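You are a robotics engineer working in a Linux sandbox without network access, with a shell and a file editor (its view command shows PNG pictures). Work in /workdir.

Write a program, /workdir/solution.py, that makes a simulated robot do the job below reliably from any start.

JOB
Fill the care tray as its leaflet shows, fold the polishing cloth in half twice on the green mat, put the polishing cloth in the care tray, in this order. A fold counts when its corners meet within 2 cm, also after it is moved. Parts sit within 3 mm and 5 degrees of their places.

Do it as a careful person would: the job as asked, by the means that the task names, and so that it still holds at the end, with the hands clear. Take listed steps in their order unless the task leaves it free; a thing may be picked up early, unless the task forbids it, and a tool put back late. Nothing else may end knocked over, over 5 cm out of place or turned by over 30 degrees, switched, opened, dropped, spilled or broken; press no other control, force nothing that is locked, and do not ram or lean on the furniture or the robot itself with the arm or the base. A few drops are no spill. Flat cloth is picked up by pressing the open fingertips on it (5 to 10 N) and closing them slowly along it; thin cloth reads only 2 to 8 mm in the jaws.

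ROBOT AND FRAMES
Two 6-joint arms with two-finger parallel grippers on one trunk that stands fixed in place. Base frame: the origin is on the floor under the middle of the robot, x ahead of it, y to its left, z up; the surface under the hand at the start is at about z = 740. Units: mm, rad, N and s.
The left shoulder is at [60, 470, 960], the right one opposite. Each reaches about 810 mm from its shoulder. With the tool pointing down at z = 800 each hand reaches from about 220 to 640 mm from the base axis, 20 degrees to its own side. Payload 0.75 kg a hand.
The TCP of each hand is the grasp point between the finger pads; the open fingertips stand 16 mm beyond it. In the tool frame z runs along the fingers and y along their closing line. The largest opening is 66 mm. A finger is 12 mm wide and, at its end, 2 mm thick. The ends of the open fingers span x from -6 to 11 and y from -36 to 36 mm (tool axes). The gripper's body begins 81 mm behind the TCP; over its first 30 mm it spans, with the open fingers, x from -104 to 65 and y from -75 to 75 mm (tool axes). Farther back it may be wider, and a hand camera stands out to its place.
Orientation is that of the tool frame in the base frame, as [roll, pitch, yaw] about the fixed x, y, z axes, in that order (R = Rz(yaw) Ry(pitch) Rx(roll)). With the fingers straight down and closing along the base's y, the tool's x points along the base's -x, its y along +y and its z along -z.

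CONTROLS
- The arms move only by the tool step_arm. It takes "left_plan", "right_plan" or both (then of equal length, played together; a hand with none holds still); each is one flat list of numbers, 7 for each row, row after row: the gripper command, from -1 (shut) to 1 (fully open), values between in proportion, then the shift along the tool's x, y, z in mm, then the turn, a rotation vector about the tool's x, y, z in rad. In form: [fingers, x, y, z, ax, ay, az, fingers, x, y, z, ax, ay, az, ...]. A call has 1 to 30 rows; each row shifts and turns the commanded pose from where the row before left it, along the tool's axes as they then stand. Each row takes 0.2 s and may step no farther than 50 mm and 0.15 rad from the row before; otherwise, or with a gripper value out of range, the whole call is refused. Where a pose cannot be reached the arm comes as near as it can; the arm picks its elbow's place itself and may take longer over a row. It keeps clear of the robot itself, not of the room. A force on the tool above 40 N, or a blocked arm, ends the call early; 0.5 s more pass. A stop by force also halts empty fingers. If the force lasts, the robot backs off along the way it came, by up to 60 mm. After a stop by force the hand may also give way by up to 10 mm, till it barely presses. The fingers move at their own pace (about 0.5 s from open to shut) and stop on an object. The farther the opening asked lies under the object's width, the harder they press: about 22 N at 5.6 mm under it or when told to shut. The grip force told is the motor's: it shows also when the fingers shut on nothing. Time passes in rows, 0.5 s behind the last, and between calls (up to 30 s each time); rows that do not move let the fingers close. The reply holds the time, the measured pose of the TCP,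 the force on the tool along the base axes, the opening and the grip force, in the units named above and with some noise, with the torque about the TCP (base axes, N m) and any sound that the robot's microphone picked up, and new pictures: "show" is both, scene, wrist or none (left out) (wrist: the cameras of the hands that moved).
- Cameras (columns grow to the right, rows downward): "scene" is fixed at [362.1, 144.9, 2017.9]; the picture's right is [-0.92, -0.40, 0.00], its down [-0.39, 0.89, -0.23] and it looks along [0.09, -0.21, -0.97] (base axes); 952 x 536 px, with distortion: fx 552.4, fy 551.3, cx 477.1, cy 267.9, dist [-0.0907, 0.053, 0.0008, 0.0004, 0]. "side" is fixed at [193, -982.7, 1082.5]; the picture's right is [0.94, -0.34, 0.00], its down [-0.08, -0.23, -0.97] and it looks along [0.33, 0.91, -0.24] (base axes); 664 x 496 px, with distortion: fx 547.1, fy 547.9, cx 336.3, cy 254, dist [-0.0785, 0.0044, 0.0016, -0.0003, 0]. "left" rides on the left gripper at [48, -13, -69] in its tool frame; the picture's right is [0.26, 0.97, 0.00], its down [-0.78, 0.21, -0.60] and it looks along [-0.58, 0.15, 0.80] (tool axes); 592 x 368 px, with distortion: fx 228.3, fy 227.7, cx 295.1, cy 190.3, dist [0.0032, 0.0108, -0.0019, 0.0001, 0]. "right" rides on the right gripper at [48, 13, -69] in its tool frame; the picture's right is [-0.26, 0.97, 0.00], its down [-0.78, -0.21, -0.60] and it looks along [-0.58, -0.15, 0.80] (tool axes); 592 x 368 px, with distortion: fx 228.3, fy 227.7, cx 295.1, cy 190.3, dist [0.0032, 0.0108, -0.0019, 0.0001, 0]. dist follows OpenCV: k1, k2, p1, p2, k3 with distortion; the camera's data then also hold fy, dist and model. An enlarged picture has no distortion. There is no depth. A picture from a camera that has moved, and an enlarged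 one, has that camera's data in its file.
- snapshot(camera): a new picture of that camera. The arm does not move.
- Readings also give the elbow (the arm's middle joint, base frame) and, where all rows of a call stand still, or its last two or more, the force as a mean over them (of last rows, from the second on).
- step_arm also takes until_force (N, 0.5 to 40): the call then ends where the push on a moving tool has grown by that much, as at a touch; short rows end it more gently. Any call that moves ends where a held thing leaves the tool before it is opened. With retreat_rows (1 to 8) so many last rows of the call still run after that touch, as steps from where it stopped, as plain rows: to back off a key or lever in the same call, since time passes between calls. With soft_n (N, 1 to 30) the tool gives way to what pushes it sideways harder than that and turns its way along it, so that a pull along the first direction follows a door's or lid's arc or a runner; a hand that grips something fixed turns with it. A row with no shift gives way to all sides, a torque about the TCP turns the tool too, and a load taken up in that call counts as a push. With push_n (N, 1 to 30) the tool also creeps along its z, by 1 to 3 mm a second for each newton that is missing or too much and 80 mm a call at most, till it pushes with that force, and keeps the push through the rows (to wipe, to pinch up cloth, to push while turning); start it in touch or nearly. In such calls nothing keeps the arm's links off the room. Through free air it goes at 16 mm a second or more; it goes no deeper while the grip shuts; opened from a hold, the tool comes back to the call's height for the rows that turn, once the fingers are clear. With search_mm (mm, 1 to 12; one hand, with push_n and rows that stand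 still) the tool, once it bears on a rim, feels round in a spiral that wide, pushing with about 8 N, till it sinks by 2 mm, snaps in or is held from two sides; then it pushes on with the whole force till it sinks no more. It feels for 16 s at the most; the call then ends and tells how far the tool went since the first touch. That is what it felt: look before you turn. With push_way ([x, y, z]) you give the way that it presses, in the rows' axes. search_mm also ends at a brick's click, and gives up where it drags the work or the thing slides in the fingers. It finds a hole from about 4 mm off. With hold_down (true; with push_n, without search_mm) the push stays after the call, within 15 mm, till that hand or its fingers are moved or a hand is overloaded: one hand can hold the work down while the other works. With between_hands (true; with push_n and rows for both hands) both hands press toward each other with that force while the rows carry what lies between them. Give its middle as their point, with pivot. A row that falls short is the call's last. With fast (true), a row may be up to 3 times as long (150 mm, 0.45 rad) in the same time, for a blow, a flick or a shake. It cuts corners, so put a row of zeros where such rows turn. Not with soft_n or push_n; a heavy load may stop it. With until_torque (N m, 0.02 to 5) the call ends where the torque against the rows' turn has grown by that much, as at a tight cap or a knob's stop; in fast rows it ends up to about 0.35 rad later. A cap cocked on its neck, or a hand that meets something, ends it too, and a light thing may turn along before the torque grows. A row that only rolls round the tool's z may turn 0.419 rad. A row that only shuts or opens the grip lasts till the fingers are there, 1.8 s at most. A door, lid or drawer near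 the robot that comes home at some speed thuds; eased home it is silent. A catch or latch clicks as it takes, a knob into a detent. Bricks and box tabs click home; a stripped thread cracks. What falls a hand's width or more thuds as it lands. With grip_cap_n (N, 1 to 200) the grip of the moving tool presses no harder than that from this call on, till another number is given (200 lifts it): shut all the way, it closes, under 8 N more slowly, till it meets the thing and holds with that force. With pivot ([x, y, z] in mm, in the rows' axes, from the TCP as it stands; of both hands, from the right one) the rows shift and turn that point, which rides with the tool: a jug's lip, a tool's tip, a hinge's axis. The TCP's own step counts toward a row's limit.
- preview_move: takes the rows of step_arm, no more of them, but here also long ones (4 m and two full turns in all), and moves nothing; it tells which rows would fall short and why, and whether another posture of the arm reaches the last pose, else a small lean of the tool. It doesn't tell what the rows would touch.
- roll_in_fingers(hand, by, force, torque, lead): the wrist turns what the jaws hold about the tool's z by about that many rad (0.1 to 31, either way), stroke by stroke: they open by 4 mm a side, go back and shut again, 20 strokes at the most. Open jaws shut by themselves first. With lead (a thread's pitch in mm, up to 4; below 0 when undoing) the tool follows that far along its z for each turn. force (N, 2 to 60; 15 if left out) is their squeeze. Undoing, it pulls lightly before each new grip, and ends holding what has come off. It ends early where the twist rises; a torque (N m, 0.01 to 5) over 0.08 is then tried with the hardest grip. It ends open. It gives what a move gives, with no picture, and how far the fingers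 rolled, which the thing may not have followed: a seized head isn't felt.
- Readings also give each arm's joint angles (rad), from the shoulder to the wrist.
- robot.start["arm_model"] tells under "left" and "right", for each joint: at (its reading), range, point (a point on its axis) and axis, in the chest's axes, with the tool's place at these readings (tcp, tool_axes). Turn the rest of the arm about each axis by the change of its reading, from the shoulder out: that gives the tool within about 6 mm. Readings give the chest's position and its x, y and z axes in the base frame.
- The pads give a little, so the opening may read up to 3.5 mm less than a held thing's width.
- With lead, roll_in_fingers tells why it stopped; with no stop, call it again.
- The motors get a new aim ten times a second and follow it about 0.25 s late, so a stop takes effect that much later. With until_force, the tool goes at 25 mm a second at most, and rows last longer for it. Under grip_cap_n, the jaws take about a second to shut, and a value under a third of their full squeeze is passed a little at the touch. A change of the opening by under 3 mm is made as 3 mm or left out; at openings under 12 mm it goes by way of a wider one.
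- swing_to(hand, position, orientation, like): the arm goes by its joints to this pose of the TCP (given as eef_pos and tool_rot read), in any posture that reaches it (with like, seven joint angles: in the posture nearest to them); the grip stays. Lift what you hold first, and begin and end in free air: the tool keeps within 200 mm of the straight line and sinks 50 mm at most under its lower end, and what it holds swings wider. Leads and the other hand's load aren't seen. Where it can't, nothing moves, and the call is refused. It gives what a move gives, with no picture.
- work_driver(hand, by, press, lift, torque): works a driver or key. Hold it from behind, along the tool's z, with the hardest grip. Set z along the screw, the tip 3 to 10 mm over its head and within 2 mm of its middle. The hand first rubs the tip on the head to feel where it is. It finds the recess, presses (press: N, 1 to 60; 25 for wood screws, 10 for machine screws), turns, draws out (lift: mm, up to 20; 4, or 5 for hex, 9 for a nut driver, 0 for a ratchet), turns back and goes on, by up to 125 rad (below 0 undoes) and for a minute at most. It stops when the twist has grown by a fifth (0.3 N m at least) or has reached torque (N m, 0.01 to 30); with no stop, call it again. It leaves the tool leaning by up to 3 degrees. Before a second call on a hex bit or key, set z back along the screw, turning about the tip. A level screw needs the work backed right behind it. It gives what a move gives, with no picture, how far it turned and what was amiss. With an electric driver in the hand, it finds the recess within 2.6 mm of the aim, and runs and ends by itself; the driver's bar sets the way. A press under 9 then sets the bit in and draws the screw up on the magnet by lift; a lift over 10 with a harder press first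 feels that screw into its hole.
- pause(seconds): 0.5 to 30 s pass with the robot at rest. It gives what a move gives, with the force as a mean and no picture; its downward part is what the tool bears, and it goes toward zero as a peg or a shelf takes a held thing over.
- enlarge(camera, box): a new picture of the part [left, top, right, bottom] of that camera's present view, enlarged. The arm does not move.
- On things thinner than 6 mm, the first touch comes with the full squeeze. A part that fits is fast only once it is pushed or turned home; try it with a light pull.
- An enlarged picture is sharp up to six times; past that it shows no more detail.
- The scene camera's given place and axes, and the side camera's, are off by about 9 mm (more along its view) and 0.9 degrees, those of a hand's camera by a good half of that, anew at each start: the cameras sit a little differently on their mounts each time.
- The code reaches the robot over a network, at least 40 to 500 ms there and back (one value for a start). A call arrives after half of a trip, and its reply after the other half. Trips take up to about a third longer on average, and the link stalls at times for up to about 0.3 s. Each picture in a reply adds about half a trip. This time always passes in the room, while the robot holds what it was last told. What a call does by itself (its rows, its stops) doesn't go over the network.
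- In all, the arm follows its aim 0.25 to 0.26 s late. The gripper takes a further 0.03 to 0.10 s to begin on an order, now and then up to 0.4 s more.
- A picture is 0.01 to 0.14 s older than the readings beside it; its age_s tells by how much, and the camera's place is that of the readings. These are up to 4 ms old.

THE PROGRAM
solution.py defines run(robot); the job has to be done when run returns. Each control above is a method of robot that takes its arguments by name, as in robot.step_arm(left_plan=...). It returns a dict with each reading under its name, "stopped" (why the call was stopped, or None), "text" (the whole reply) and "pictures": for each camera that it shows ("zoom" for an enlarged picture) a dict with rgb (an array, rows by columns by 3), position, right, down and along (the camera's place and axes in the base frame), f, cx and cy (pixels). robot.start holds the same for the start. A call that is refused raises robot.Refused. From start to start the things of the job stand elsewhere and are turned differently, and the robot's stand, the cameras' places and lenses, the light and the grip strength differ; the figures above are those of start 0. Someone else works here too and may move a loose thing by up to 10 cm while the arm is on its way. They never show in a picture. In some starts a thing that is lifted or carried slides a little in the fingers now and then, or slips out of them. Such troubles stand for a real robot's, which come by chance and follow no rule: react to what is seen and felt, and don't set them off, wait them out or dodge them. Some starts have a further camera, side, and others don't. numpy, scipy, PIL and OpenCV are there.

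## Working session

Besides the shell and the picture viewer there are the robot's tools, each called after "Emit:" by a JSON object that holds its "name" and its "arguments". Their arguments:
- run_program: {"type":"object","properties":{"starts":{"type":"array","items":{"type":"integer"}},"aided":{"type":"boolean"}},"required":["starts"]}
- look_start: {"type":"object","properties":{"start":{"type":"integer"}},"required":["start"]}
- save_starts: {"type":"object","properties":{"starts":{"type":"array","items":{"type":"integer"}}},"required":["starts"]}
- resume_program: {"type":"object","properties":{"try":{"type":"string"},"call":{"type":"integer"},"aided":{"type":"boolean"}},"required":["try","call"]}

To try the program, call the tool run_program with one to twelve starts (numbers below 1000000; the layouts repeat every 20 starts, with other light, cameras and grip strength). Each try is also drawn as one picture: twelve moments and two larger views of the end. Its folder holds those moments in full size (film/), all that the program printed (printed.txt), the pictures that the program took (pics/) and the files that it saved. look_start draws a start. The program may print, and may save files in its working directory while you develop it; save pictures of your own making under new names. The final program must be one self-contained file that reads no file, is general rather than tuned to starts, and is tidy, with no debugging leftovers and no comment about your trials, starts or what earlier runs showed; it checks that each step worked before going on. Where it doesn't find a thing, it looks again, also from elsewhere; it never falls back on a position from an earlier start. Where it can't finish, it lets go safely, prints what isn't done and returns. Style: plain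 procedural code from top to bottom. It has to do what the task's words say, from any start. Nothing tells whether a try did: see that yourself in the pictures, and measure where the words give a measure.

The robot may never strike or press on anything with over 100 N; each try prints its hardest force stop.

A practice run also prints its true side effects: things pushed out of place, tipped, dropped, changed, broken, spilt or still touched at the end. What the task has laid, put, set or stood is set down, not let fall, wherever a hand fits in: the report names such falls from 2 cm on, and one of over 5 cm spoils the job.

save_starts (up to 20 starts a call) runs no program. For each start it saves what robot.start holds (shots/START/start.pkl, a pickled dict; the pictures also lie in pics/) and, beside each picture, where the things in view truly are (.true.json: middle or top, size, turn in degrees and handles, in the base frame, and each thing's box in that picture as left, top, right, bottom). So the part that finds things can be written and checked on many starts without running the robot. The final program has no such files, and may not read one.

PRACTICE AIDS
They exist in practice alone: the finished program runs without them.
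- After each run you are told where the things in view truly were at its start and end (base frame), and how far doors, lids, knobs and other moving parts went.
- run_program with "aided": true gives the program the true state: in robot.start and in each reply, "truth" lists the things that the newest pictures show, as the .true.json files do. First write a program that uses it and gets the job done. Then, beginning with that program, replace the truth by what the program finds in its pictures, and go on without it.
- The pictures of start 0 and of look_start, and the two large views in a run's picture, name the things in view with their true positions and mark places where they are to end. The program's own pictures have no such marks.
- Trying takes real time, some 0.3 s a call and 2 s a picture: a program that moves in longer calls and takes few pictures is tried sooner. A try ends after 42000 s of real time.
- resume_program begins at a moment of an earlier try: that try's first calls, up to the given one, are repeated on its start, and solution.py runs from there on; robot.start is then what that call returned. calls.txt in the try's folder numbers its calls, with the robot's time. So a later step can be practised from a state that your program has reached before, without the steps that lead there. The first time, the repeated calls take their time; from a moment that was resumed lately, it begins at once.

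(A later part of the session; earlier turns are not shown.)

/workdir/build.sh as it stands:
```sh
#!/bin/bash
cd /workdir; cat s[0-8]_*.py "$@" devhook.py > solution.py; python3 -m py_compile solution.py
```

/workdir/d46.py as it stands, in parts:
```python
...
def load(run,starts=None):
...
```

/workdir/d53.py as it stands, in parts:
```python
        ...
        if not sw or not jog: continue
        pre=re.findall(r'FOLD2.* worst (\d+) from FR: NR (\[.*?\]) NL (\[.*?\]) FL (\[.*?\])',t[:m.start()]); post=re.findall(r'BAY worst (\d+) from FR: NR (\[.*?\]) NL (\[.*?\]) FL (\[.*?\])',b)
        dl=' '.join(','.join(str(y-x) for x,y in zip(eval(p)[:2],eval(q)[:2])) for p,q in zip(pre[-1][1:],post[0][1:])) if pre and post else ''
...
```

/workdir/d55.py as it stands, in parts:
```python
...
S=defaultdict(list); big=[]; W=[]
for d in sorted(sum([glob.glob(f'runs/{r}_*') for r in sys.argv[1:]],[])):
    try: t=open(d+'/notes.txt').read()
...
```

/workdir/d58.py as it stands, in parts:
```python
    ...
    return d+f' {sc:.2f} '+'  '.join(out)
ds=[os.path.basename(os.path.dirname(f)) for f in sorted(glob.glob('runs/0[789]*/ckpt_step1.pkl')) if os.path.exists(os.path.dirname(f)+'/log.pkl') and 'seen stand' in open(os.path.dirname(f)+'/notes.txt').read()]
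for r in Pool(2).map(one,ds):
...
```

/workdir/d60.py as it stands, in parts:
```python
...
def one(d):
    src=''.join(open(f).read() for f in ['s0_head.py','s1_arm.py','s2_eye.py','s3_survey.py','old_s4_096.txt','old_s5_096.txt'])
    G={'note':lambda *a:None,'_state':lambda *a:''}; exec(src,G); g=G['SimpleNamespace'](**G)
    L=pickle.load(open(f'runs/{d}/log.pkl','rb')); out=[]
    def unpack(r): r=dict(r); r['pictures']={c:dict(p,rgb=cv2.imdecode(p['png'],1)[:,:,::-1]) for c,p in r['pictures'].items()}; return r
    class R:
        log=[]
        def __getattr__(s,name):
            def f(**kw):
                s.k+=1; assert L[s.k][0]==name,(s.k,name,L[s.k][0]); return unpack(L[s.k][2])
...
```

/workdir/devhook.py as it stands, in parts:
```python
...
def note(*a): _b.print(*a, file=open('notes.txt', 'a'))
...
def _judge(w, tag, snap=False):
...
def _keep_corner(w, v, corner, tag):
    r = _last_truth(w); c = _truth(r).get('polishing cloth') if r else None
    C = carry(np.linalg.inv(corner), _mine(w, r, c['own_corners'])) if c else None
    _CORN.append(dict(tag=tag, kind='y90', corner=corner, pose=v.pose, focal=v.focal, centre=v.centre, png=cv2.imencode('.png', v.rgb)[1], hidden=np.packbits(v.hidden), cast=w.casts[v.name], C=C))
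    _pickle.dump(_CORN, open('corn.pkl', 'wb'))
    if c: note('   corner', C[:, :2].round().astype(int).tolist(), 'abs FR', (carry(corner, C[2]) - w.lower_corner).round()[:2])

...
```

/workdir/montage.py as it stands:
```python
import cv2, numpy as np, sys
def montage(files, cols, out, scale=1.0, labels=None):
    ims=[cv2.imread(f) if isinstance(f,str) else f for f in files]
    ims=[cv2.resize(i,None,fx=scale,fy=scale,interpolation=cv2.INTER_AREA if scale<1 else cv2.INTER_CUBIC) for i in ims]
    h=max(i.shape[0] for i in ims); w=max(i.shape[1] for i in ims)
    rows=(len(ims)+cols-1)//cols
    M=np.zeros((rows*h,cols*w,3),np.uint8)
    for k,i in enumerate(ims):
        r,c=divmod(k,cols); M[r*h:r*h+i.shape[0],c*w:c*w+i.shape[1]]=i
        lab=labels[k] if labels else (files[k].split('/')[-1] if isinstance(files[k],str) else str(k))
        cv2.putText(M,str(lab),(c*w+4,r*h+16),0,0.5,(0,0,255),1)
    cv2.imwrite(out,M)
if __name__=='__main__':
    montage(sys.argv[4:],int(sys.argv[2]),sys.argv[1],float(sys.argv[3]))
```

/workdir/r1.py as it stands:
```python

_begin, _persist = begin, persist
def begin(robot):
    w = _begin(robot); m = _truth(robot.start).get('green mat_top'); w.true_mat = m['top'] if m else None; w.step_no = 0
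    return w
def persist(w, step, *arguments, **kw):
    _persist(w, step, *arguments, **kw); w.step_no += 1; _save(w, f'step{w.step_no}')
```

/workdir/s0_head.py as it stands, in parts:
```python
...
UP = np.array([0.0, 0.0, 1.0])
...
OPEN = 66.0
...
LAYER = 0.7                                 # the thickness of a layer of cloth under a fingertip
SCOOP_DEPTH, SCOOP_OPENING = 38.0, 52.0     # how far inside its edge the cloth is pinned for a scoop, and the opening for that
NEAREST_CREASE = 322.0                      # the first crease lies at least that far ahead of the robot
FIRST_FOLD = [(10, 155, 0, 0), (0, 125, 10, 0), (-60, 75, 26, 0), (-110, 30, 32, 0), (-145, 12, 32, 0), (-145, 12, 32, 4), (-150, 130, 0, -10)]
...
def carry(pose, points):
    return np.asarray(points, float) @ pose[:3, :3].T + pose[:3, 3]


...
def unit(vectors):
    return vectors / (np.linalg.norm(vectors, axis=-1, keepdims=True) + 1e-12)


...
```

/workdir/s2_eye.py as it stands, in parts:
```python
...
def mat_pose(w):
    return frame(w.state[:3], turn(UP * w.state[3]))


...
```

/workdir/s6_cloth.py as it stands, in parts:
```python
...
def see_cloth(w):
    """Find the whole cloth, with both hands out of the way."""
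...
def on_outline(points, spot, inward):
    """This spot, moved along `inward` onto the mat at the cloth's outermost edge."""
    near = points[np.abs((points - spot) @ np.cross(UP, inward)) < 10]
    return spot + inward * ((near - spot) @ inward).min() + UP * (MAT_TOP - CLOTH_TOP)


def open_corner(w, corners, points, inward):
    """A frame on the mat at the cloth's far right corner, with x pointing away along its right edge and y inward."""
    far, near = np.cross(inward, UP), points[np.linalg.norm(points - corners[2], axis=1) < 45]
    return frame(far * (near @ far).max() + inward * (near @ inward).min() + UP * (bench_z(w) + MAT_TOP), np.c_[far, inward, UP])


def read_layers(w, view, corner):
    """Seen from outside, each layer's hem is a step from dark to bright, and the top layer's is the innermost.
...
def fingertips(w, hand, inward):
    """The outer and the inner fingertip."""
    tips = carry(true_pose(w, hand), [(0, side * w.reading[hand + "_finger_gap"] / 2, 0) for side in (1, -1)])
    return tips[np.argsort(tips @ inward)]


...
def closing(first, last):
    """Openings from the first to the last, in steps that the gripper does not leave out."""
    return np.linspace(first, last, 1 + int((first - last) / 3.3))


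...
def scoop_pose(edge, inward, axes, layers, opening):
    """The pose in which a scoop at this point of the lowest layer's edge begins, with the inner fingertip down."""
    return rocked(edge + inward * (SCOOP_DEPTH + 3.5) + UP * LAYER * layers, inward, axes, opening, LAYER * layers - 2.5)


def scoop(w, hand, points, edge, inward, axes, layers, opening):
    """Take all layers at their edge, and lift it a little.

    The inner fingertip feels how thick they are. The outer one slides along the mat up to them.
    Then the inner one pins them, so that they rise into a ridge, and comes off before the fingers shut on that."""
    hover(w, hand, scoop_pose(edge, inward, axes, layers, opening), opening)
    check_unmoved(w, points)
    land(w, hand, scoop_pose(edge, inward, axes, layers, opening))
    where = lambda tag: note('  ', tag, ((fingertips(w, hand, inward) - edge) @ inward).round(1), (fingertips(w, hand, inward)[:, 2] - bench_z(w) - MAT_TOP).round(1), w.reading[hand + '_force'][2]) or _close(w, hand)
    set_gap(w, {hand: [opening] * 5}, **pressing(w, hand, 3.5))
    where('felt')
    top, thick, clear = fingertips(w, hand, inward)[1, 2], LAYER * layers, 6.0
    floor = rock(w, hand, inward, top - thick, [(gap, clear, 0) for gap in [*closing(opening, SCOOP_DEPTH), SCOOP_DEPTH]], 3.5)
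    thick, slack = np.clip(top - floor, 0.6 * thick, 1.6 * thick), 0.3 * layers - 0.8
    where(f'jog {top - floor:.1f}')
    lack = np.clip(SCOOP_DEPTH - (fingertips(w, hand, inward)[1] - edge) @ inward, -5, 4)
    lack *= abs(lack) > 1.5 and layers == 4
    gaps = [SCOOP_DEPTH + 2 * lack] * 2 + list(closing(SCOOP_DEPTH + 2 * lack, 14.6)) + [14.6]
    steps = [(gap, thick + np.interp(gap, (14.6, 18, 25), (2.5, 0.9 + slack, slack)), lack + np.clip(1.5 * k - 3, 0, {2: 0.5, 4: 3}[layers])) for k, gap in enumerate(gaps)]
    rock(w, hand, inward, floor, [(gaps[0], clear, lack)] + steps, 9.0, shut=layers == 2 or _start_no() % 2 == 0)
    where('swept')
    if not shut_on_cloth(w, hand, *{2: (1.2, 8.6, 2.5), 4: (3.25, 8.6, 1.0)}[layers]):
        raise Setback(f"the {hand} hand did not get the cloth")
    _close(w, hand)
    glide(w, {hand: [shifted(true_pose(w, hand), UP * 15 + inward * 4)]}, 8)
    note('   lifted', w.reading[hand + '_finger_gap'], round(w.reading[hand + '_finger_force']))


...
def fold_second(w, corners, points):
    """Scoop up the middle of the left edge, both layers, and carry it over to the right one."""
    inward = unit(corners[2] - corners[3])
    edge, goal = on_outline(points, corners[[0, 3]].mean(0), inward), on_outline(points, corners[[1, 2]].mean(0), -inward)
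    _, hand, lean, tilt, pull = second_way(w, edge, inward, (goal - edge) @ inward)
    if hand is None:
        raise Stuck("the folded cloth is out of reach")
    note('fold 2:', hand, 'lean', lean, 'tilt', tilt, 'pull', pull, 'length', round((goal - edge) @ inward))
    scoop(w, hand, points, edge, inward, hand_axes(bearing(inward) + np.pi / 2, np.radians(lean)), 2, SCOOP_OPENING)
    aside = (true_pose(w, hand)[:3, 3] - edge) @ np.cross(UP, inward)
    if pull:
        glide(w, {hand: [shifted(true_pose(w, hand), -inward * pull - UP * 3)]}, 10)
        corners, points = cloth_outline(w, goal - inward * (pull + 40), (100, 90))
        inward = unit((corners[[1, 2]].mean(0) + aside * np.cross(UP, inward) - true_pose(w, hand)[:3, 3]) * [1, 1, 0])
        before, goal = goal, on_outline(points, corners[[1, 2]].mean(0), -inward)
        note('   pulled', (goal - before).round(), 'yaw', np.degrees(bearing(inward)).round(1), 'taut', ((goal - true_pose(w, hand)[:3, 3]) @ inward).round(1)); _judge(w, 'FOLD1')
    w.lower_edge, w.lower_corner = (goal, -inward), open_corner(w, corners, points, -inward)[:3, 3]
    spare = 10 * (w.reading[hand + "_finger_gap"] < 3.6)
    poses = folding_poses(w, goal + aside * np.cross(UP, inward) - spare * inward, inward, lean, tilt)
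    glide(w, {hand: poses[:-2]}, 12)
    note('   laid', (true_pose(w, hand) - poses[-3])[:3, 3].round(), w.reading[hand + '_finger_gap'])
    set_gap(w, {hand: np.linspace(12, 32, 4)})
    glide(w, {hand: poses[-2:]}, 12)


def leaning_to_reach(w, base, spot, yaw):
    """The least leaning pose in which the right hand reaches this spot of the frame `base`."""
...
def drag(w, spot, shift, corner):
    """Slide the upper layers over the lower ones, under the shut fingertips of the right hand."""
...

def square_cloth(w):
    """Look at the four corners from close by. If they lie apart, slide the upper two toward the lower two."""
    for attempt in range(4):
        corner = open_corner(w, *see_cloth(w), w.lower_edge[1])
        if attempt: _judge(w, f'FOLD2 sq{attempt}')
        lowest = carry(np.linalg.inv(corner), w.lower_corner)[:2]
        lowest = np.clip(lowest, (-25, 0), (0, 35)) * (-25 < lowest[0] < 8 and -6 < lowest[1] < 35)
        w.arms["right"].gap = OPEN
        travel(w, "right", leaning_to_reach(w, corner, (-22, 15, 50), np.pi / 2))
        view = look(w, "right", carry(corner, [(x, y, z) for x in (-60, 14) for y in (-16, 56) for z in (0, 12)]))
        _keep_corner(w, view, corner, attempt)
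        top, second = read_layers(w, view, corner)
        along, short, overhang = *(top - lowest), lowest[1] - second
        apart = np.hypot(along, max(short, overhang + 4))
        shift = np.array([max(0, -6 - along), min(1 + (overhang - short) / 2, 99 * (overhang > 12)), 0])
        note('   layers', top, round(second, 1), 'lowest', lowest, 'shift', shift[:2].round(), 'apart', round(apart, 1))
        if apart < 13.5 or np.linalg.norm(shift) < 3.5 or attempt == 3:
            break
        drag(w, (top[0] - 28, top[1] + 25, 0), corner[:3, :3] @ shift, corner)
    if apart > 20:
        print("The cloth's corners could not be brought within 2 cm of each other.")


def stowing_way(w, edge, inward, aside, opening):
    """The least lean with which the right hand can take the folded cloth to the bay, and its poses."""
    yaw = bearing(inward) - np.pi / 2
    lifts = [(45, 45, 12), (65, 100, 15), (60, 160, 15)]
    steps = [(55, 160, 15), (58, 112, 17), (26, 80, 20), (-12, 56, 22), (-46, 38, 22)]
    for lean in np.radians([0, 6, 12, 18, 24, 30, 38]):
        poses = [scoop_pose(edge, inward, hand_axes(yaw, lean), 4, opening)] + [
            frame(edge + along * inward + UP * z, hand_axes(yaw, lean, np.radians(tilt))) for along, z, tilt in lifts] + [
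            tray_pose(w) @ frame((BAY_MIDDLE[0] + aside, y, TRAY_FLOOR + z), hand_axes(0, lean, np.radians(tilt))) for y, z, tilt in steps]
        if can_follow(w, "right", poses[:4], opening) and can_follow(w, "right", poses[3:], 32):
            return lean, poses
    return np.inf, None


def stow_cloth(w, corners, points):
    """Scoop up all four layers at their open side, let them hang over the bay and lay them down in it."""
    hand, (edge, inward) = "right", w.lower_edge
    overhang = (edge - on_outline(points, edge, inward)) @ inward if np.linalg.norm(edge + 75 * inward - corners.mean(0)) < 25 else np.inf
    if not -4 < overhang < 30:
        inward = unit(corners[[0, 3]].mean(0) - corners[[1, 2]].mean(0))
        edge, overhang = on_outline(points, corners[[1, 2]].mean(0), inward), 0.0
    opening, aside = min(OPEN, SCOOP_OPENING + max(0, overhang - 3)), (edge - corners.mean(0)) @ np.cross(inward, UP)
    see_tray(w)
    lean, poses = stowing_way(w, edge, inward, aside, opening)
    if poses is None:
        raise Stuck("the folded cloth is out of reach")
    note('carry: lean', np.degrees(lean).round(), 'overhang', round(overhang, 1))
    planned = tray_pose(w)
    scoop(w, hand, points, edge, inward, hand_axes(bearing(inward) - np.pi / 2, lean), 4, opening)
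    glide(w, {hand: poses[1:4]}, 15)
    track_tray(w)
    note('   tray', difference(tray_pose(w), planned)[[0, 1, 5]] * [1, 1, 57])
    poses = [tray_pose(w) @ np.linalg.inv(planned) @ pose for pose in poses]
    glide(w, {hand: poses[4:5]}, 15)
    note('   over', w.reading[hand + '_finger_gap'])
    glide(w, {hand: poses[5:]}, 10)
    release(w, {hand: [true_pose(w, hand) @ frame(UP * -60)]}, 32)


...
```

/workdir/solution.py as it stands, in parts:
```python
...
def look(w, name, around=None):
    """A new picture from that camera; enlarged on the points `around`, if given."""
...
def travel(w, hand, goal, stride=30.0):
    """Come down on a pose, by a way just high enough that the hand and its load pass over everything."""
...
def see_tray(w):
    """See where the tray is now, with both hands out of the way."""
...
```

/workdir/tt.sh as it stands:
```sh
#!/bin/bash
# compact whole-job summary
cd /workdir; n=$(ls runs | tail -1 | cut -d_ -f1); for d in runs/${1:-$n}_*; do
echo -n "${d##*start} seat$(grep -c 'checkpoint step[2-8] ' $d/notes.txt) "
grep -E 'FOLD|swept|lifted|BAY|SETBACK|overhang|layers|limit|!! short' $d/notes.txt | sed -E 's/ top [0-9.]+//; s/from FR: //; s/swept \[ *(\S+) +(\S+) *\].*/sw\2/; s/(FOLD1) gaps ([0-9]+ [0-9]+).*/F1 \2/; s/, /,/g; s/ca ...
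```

```bash
cd /workdir && python3 d53.py 085 082 076 089 | tr -d "[]'" | sed -E 's/ f [0-9.]+ j [0-9.]+/ j/; s/ sw .* l / l /' | cut -c1-90
```

```text
076_127 oh5.5 j 39.8 l 3.7 22->22 -14,-13 12,-11 3,-4
076_120 oh-0.0 j 39.8 l 4.2 17->12 -2,1 9,-10 6,-6
085_185 oh-1.9 j 39.7 l 6.9 12->13 -3,4 5,3 3,3
076_121 oh14.6 j 37.3 l 4.9 27->28 -3,4 12,-8 6,-2
089_164 oh0.0 j 40.4 l 3.0 22->173 29,154 9,3 2,3
082_161 oh-1.2 j 41. l 3.4 161->182 -1,16 15,19 7,-1
082_167 oh0.0 j 41.1 l 3.7 25->16 -3,1 11,-7 6,0
085_183 oh-1.4 j 35.9 l 3.5 19->20 5,15 10,4 3,4
089_190 oh-0.8 j 36.7 l 10.8 8->265 20,16 141,-220 67,-215
082_173 oh2.3 j 38. l 3.7 20->13 -5,3 11,-7 3,0
082_179 oh-2.2 j 40. l 3.6 19->36 -5,22 7,-14 6,-7
082_171 oh-1.0 j 36.3 l 3.6 27->28 -3,12 10,-5 0,0
076_133 oh2.2 j 37.3 l 3.7 9->9 -1,5 8,3 6,5
085_188 oh-1.5 j 34.7 l 3.5 10->10 0,6 2,2 4,3
076_136 oh-1.7 j 40.6 l 3.6 21->16 0,6 8,0 8,5
082_168 oh-1.8 j 33.8 l 3.9 17->17 -5,7 9,-7 8,0
085_191 oh3.1 j 37.4 l 3.6 24->24 -2,5 5,-1 4,0
082_175 oh-1.5 j 37.6 l 3.6 13->13 -2,12 13,4 11,5
082_163 oh-2.7 j 40.1 l 3.8 20->13 1,3 17,-7 8,-3
076_129 oh1.9 j 37.5 l 3.5 14->11 -1,3 3,3 2,4
085_182 oh-0.6 j 40.2 l 3.7 17->21 4,11 11,10 8,7
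085_187 oh1.8 j 38.4 l 3.8 21->18 0,6 7,-2 3,2
085_184 oh-1.5 j 39.1 l 3.8 31->21 4,6 12,0 3,5
076_123 oh-2.3 j 38.2 l 3.6 16->15 -2,5 7,0 3,3
076_122 oh-2.0 j 38.1 l 3.6 15->8 -2,0 5,-8 4,-5
076_125 oh-4.0 j 38.8 l 4.0 46->29 0,4 14,-8 5,5
082_170 oh-2.0 j 40.2 l 3.9 24->30 -6,25 10,9 8,8
085_189 oh-1.6 j 38.2 l 4.0 21->25 2,5 4,8 1,6
076_130 oh-2.3 j 35.7 l 6.5 19->17 -3,1 3,-1 2,1
085_186 oh-1.1 j 38.7 l 3.7 26->24 1,7 7,4 0,5
076_126 oh-1.6 j 36.7 l 3.7 23->14 -1,3 10,-4 4,-2
```

```bash
cd /workdir && cat > d68.py <<'E'
from dd2 import *
import re,os
rows=[]
for d in sorted(sum([glob.glob(f'runs/{r}_*') for r in sys.argv[1:]],[])):
    try: t=open(d+'/notes.txt').read()
    except: continue
    if 'BAY' not in t: continue
    f=sorted(glob.glob(d+'/ckpt_*.pkl'),key=os.path.getmtime)
    w=None
    for x in f:
        D=pickle.load(open(x,'rb'))
        if 'lower_edge' in D: w=SimpleNamespace(**D)
    if w is None: continue
    i=t.rindex('carry:'); c=np.array(eval(re.findall(r'cloth (\[\[.*\]\]) area',t[:i])[-1]),float); e=carry(np.linalg.inv(mat_pose(w)),w.lower_edge[0])
    pre=re.findall(r'FOLD2.* worst (\d+) from FR: NR (\[.*?\]) NL (\[.*?\]) FL (\[.*?\])',t[:i])[-1]; post=re.findall(r'BAY worst (\d+) from FR: NR (\[.*?\]) NL (\[.*?\]) FL (\[.*?\])',t[i:])[0]
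    dl=np.array([np.subtract(eval(q),eval(p))[:2] for p,q in zip(pre[1:],post[1:])])
    land=re.findall(r'land right \[(.*?)\]',t[i:])[-1].split()[0]
    if np.abs(dl).max()<40: rows.append((round(e[0]-c[1:3,0].mean()-float(land),1),d[5:8]+'_'+d[-3:],round(e[0]-c[:,0].mean(),1),dl[:,0].tolist(),dl[:,1].tolist(),pre[0],post[0]))
for r in sorted(rows): print(*r)
E
python3 d68.py 096 090 085
```

```text
-12.7 090_202 -12.6 [-6, 11, 5] [2, 8, 4] 9 21
-8.7 090_208 -4.9 [0, 11, 4] [2, 9, 5] 15 15
-8.0 096_410 -6.4 [-8, 13, 5] [1, 2, 2] 16 22
-2.7 090_209 -2.3 [-1, 0, -10] [2, 6, 11] 22 20
-2.0 085_189 -1.7 [2, 4, 1] [5, 8, 6] 21 25
-1.3 085_183 4.5 [5, 10, 3] [15, 4, 4] 19 20
-1.0 090_212 -1.6 [1, 3, 2] [7, 5, 5] 12 10
-0.9 096_405 -0.2 [4, 10, 9] [12, 2, 2] 11 14
-0.8 085_185 0.9 [-3, 5, 3] [4, 3, 3] 12 13
-0.2 090_211 0.8 [-6, 8, 6] [5, 9, 13] 20 19
-0.1 096_401 -0.9 [0, 4, 3] [5, 0, 0] 14 9
0.6 085_186 -0.3 [1, 7, 0] [7, 4, 5] 26 24
1.0 096_404 -2.4 [2, 4, 4] [5, 3, 3] 14 11
1.2 096_400 -4.1 [0, 5, 4] [4, 5, 4] 14 14
1.2 096_409 -3.6 [-2, 9, 8] [3, 6, 6] 16 13
1.4 085_184 0.4 [4, 12, 3] [6, 0, 5] 31 21
1.4 096_408 -2.3 [2, 5, 4] [2, 3, 2] 16 11
1.5 085_187 1.5 [0, 7, 3] [6, -2, 2] 21 18
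1.5 090_205 -0.8 [1, 5, 2] [8, 0, -1] 12 9
1.6 090_203 -0.8 [1, 7, 4] [2, 7, 4] 13 12
1.8 090_207 -0.8 [6, 10, 10] [11, -1, -1] 29 37
1.9 096_402 -2.0 [-1, 2, 1] [3, 1, -1] 14 12
1.9 096_403 -0.9 [-1, 4, 2] [4, 0, -1] 15 9
3.3 085_182 -0.5 [4, 11, 8] [11, 10, 7] 17 21
3.3 085_188 -0.2 [0, 2, 4] [6, 2, 3] 10 10
3.7 096_406 1.1 [1, 7, 5] [11, 10, 7] 20 20
4.8 085_191 0.8 [-2, 5, 4] [5, -1, 0] 24 24
```

```bash
cd /workdir && python3 - <<'E'
def edit(f,*pairs):
    s=open(f).read()
    for a,b in pairs:
        assert s.count(a)==1,(f,s.count(a),a); s=s.replace(a,b)
    open(f,'w').write(s)
edit('s0_head.py',('''SCOOP_DEPTH, SCOOP_OPENING = 38.0, 52.0     # how far inside its edge the cloth is pinned for a scoop, and the opening for that
''','''SCOOP_DEPTHS = {2: 35.5, 4: 38.0}           # how far inside their edge so many layers are pinned for a scoop
SCOOP_OPENING = 52.0
'''))
edit('s6_cloth.py',
('edge + inward * (SCOOP_DEPTH + 3.5)','edge + inward * (SCOOP_DEPTHS[layers] + 3.5)'),
('top, thick, clear = fingertips(w, hand, inward)[1, 2], LAYER * layers, 6.0','top, thick, clear, depth = fingertips(w, hand, inward)[1, 2], LAYER * layers, 6.0, SCOOP_DEPTHS[layers]'),
('[*closing(opening, SCOOP_DEPTH), SCOOP_DEPTH]','[*closing(opening, depth), depth]'),
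('lack = np.clip(SCOOP_DEPTH - ','lack = np.clip(depth - '),
('gaps = [SCOOP_DEPTH + 2 * lack] * 2 + list(closing(SCOOP_DEPTH + 2 * lack, 14.6))','gaps = [depth + 2 * lack] * 2 + list(closing(depth + 2 * lack, 14.6))'),
('''    w.lower_edge, w.lower_corner = (goal, -inward), open_corner(w, corners, points, -inward)[:3, 3]
''','''    w.lower_edge, w.leftward = goal, -inward
'''),
('''def open_corner(w, corners, points, inward):
    """A frame on the mat at the cloth's far right corner, with x pointing away along its right edge and y inward."""
    far, near = np.cross(inward, UP), points''','''def open_corner(w, corners, points, inward):
    """A frame on the mat at the cloth's far right corner, with x pointing away along its right edge and y inward."""
    far, near = np.cross(inward, UP), points'''),
)
s=open('s6_cloth.py').read()
a=s.index('def square_cloth'); b=s.index('def stowing_way')
s=s[:a]+'''def square_cloth(w):
    """Look at the four corners from close by. If they lie apart, slide the upper two toward the lower two."""
    corners, points = see_cloth(w)
    if w.overhang is None:
        unmoved = np.linalg.norm(w.lower_edge + 75 * w.leftward - corners.mean(0)) < 25
        w.overhang = np.clip((w.lower_edge - on_outline(points, w.lower_edge, w.leftward)) @ w.leftward, -3, 30) if unmoved else 0.0
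    for attempt, enough in enumerate((15.5, 18, 20, np.inf)):
        corner = open_corner(w, corners, points, leftward_of(w, corners))
        if attempt: _judge(w, f'FOLD2 sq{attempt}')
        w.arms["right"].gap = OPEN
        travel(w, "right", leaning_to_reach(w, corner, (-22, 15, 50), np.pi / 2))
        view = look(w, "right", carry(corner, [(x, y, z) for x in (-60, 14) for y in (-16, 56) for z in (0, 12)]))
        _keep_corner(w, view, corner, attempt)
        top, second = read_layers(w, view, corner)
        short, beyond = top[1] - max(0, w.overhang), max(0, w.overhang) - second
        apart = np.hypot(top[0], max(short, beyond + 4))
        shift = np.array([max(0, -6 - top[0]), min(1 + (beyond - short) / 2, np.inf if beyond > 12 else 0), 0])
        note('   layers', top, round(second, 1), 'overhang', round(w.overhang, 1), 'shift', shift[:2].round(), 'apart', round(apart, 1))
        if apart < enough or np.linalg.norm(shift) < 3.5:
            break
        drag(w, (top[0] - 28, top[1] + 25, 0), corner[:3, :3] @ shift, corner)
        w.overhang -= max(0, shift[1])
        corners, points = see_cloth(w)
    if apart > 20:
        print("The cloth's corners could not be brought within 2 cm of each other.")


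'''+s[b:]
a=s.index('    hand, (edge, inward) = "right", w.lower_edge'); b=s.index('    see_tray(w)\n    lean, poses')
s=s[:a]+'''    hand, inward = "right", leftward_of(w, corners)
    edge = on_outline(points, corners[[1, 2]].mean(0) + np.cross(inward, UP), inward) + w.overhang * inward
    opening, aside = min(OPEN, SCOOP_OPENING + max(0, w.overhang - 3)), (edge - corners.mean(0)) @ np.cross(inward, UP)
'''+s[b:]
s=s.replace("'overhang', round(overhang, 1))\n    planned","'overhang', round(w.overhang, 1))\n    planned")
s=s.replace('''def open_corner(''','''def leftward_of(w, corners):
    """The way across the twice folded cloth from its open side: as it was folded, unless it has been turned since."""
    seen = unit(corners[[0, 3]].mean(0) - corners[[1, 2]].mean(0))
    return w.leftward if seen @ w.leftward > 0.995 else seen


def open_corner(''')
s=s.replace("w.lower_edge, w.leftward = goal, -inward","w.lower_edge, w.leftward, w.overhang = goal, -inward, None")
open('s6_cloth.py','w').write(s)
edit('devhook.py',(", 'abs FR', (carry(corner, C[2]) - w.lower_corner).round()[:2])",")"))
E
grep -n "SCOOP_DEPTH\b\|lower_corner\|lower_edge" s[0-8]_*.py; ./build.sh r1.py && python3 -c "import ast;ast.parse(open('solution.py').read())"
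```

```text
s6_cloth.py:331:    w.lower_edge, w.leftward, w.overhang = goal, -inward, None
s6_cloth.py:372:        unmoved = np.linalg.norm(w.lower_edge + 75 * w.leftward - corners.mean(0)) < 25
s6_cloth.py:373:        w.overhang = np.clip((w.lower_edge - on_outline(points, w.lower_edge, w.leftward)) @ w.leftward, -3, 30) if unmoved else 0.0
```

Emit:
{"name": "run_program", "arguments": {"starts": [407,402], "aided": true}}

```text
start 407: the program ran to its end; ended at 779 s after 357 calls; force stops 0; side effects: none; picture: runs/097_start407/film.png
truly, at the start (base frame, mm): polish tin middle [297.0, 352.0, 758.0], turned -122.0 degrees; oil bottle middle [494.0, 353.0, 784.0], turned -66.0 degrees; wax brush middle [674.0, 273.0, 781.0], turned -173.0 degrees; beech touch up pen middle [450.0, 270.0, 792.0], turned -90.0 degrees; white touch up pen middle [450.0, 350.0, 792.0], turned -90.0 degrees; beech filler stick middle [375.0, 408.0, 770.0], turned 78.0 degrees; white filler stick middle [296.0, 229.0, 770.0], turned 102.0 degrees; polishing cloth middle [425.0, 51.0, 744.0], its own corners [[266.0, 169.0, 743.0], [299.0, -107.0, 743.0], [582.0, -59.0, 743.0], [553.0, 196.0, 743.0]], 94% lying open; green mat top [420.0, 35.0, 742.0], turned -90.0 degrees; care tray top [476.0, -270.0, 744.0], turned -90.0 degrees; care tray middle [420.0, -270.0, 755.0], turned -90.0 degrees
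truly, at the end (base frame, mm): polish tin middle [298.0, -203.0, 764.0], turned -130.0 degrees; oil bottle middle [346.0, -249.0, 790.0], turned -139.0 degrees; wax brush middle [282.0, -265.0, 787.0], turned 103.0 degrees; beech touch up pen middle [350.0, -304.0, 794.0], turned -140.0 degrees; white touch up pen middle [350.0, -350.0, 794.0], turned -151.0 degrees; beech filler stick middle [295.0, -305.0, 776.0], turned 90.0 degrees; white filler stick middle [295.0, -349.0, 776.0], turned 89.0 degrees; polishing cloth middle [472.0, -281.0, 748.0], its own corners [[537.0, -339.0, 752.0], [538.0, -355.0, 745.0], [537.0, -358.0, 746.0], [535.0, -343.0, 750.0]], 28% lying open; green mat top [420.0, 35.0, 742.0], turned -90.0 degrees; care tray top [476.0, -269.0, 744.0], turned -90.0 degrees; riser side middle [315.0, -580.0, 780.0], turned 90.0 degrees; riser divider middle [385.0, -580.0, 780.0], turned 90.0 degrees; riser side middle [455.0, -580.0, 780.0], turned 90.0 degrees; small drawer box middle [520.0, 630.0, 762.0], turned -90.0 degrees; care tray middle [420.0, -269.0, 755.0], turned -90.0 degrees; riser back middle [615.0, -660.0, 780.0], turned -90.0 degrees
Trying again: the polish tin slipped out of the left hand.
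The parts and the folded cloth are in the tray.
cpu 29.0

start 402: the program ran to its end; ended at 740 s after 348 calls; force stops 0; side effects: none; picture: runs/097_start402/film.png
truly, at the start (base frame, mm): polish tin middle [659.0, 257.0, 758.0], turned -84.0 degrees; oil bottle middle [431.0, 317.0, 784.0], turned -110.0 degrees; wax brush middle [576.0, 201.0, 781.0], turned 81.0 degrees; beech touch up pen middle [500.0, 220.0, 792.0], turned -90.0 degrees; white touch up pen middle [500.0, 300.0, 792.0], turned -90.0 degrees; beech filler stick middle [585.0, 294.0, 770.0], turned -67.0 degrees; white filler stick middle [360.0, 213.0, 770.0], turned 85.0 degrees; polishing cloth middle [479.0, -26.0, 745.0], its own corners [[321.0, 93.0, 743.0], [353.0, -183.0, 743.0], [636.0, -136.0, 743.0], [608.0, 118.0, 743.0]], 94% lying open; green mat top [470.0, -15.0, 742.0], turned -90.0 degrees; care tray top [526.0, -320.0, 744.0], turned -90.0 degrees; care tray middle [470.0, -320.0, 755.0], turned -90.0 degrees; small drawer box middle [570.0, 580.0, 762.0], turned -90.0 degrees
truly, at the end (base frame, mm): polish tin middle [348.0, -254.0, 764.0], turned -127.0 degrees; oil bottle middle [397.0, -301.0, 790.0], turned 172.0 degrees; wax brush middle [333.0, -316.0, 787.0], turned 48.0 degrees; beech touch up pen middle [400.0, -356.0, 794.0], turned -138.0 degrees; white touch up pen middle [399.0, -401.0, 794.0], turned -122.0 degrees; beech filler stick middle [345.0, -355.0, 776.0], turned -89.0 degrees; white filler stick middle [344.0, -399.0, 776.0], turned 89.0 degrees; polishing cloth middle [526.0, -335.0, 748.0], its own corners [[593.0, -398.0, 752.0], [592.0, -400.0, 745.0], [591.0, -405.0, 747.0], [593.0, -402.0, 751.0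]], 25% lying open; green mat top [470.0, -15.0, 742.0], turned -90.0 degrees; care tray top [526.0, -320.0, 744.0], turned -90.0 degrees; riser side middle [365.0, -630.0, 780.0], turned 90.0 degrees; riser divider middle [435.0, -630.0, 780.0], turned 90.0 degrees; riser side middle [505.0, -630.0, 780.0], turned 90.0 degrees; care tray middle [470.0, -320.0, 755.0], turned -90.0 degrees; small drawer box middle [570.0, 580.0, 762.0], turned -90.0 degrees
Trying again: the white stick does not sit in its hole.
The parts and the folded cloth are in the tray.
cpu 25.8
```

```bash
cd /workdir && ./tt.sh; grep -hE "TRAY|SEAT white stick|felt|jog|layers|corner \[" runs/097_*/notes.txt | cut -c1-140; grep -B8 -A8 "SETBACK" runs/097_start402/notes.txt | cut -c1-130
```

```text
402 seat7 !white stick does not sit in its hole 263 SHORT F1 2 2 sw29.9 l4.8 33 F1 2 2 F2 14 [0,0,-2] [-4,7,9] [-1,4,6] sh[ 0. -6.] ap 9.7 | oh -2.0 sw39.9 l3.7 33 BAY 9 [1,5,-2] [2,7,5] [2,3,4] 
407 seat7 !polish tin slipped out of the left hand 60 F1 2 2 sw34.3 l4.8 25 F1 3 2 F2 17 [0,-1,-2] [-6,13,5] [-6,10,3] sh[ 1. -11.] ap 15.1 | oh -2.0 sw38.7 l4.1 25 BAY 20 [1,3,-1] [0,19,6] [-2,15,4] 
   SEAT white stick [-1.25 -0.38 15.42] 1.3 0.71
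   SEAT white stick [-0.2   0.83 -0.39] 0.1 0.83
   TRAY [0.94 0.77 0.91 0.76 0.92 0.81 0.9 ]
   felt [-11.6  40. ] [2.7 2. ] 6.8
   jog 1.4 [ 1.  36.6] [0.6 6.5] 14.8
   corner [[-4, 8], [0, 1], [0, 1], [-1, 5]]
   layers [-3.5   9.05] 5.0 overhang -2.0 shift [ 0. -6.] apart 9.7
   felt [-8.7 42.4] [3.2 3.8] 14.6
   jog 2.3 [ 1.1 39.2] [1.4 6.8] 9.4
   SEAT white stick [-0.71  0.64 -0.18] 0.2 0.91
   TRAY [0.92 0.81 0.92 0.95 0.89 0.96 0.87]
   felt [-11.   40.4] [4.4 3.8] 12.2
   jog 1.3 [-0.8 35.4] [2.4 8.2] 14.5
   corner [[-8, 13], [-2, -1], [-2, 0], [-8, 10]]
   layers [-6.75 13.55] 11.2 overhang -2.0 shift [  1. -11.] apart 15.1
   felt [-7.5 43.8] [4.3 4.7] 9.5
   jog 3.2 [ 0.4 38.9] [1.5 7.2] 9.9
   hold [0.79 0.3  0.63] tilt [-0.66  1.12  0.14] 0.88
   holes True [-0.85  0.27 -0.14]
   went [-0.72 -0.11 14.69] [-0.1, -0.2, -1.2]
   hold [ 0.02 -0.04  0.16] tilt [-0.08  0.29  0.02] 0.81
   holes True [-0.14  0.27 -0.03]
   went [-0.84  0.7   0.09] [0.0, 0.5, 5.1]
   hold [-0.66  0.25  0.35] tilt [-0.17 -0.61  0.05] 0.74
   SEAT white stick [-1.25 -0.38 15.42] 1.3 0.71
SETBACK the white stick does not sit in its hole 263
   tray [ 0.34 -0.29  0.08]
   seen white stick 0.6 [ 1.19 -2.83  0.  ]
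   SEAT white stick [-0.2   0.83 -0.39] 0.1 0.83
checkpoint step8 after call 269
   tray [-0.03  0.01 -0.02]
   TRAY [0.94 0.77 0.91 0.76 0.92 0.81 0.9 ]
checkpoint step9 after call 272
   cloth [[-149, 108], [-117, -168], [165, -120], [136, 133]] area 768
```

View /workdir/runs/097_start407/film.png

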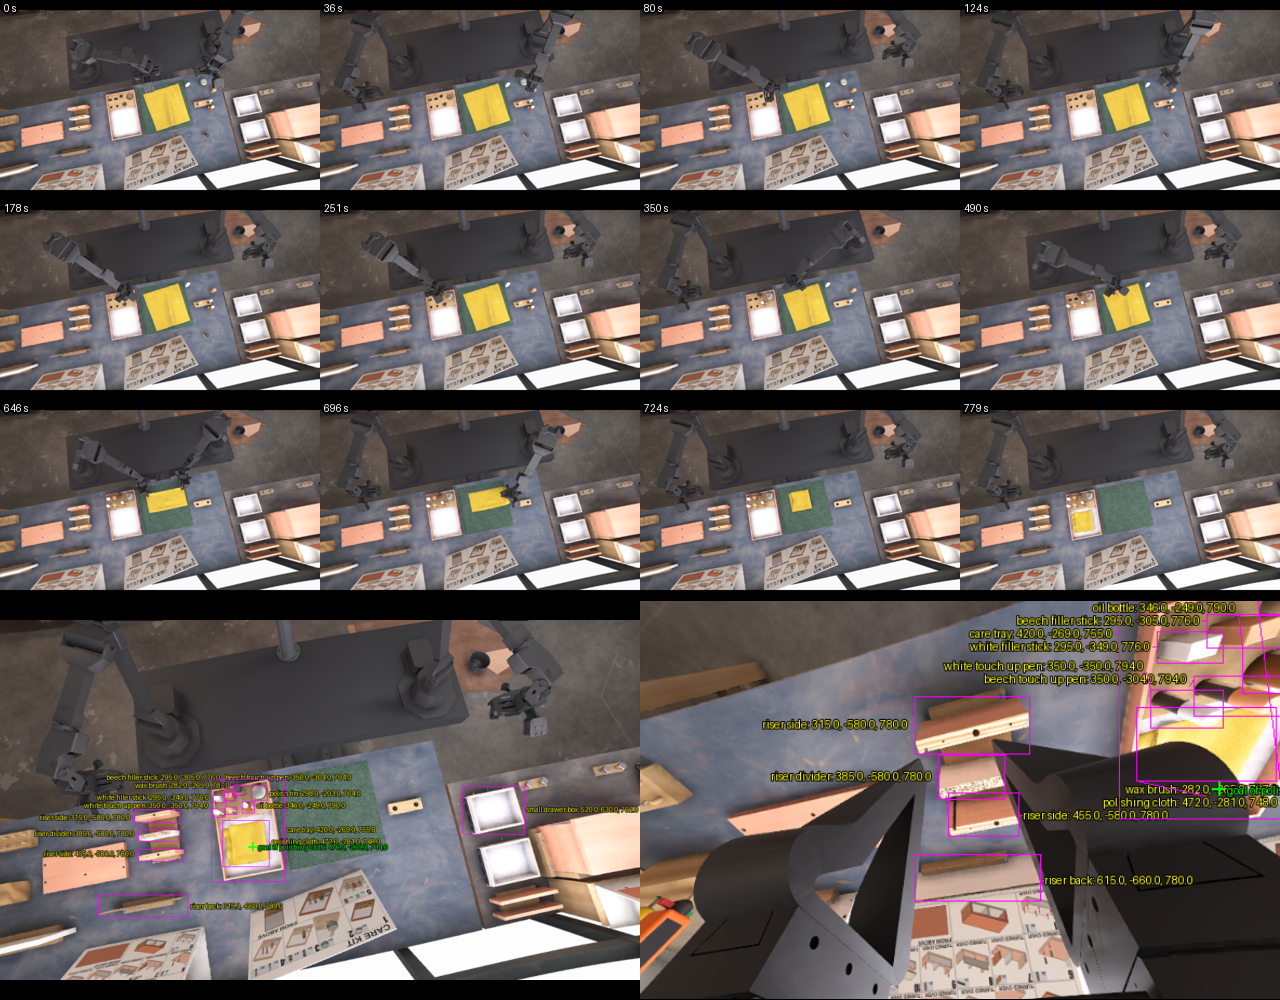

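```bash
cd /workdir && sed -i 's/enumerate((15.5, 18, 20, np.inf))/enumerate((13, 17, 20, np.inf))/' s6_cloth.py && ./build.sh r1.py
```

```text
(no output)
```

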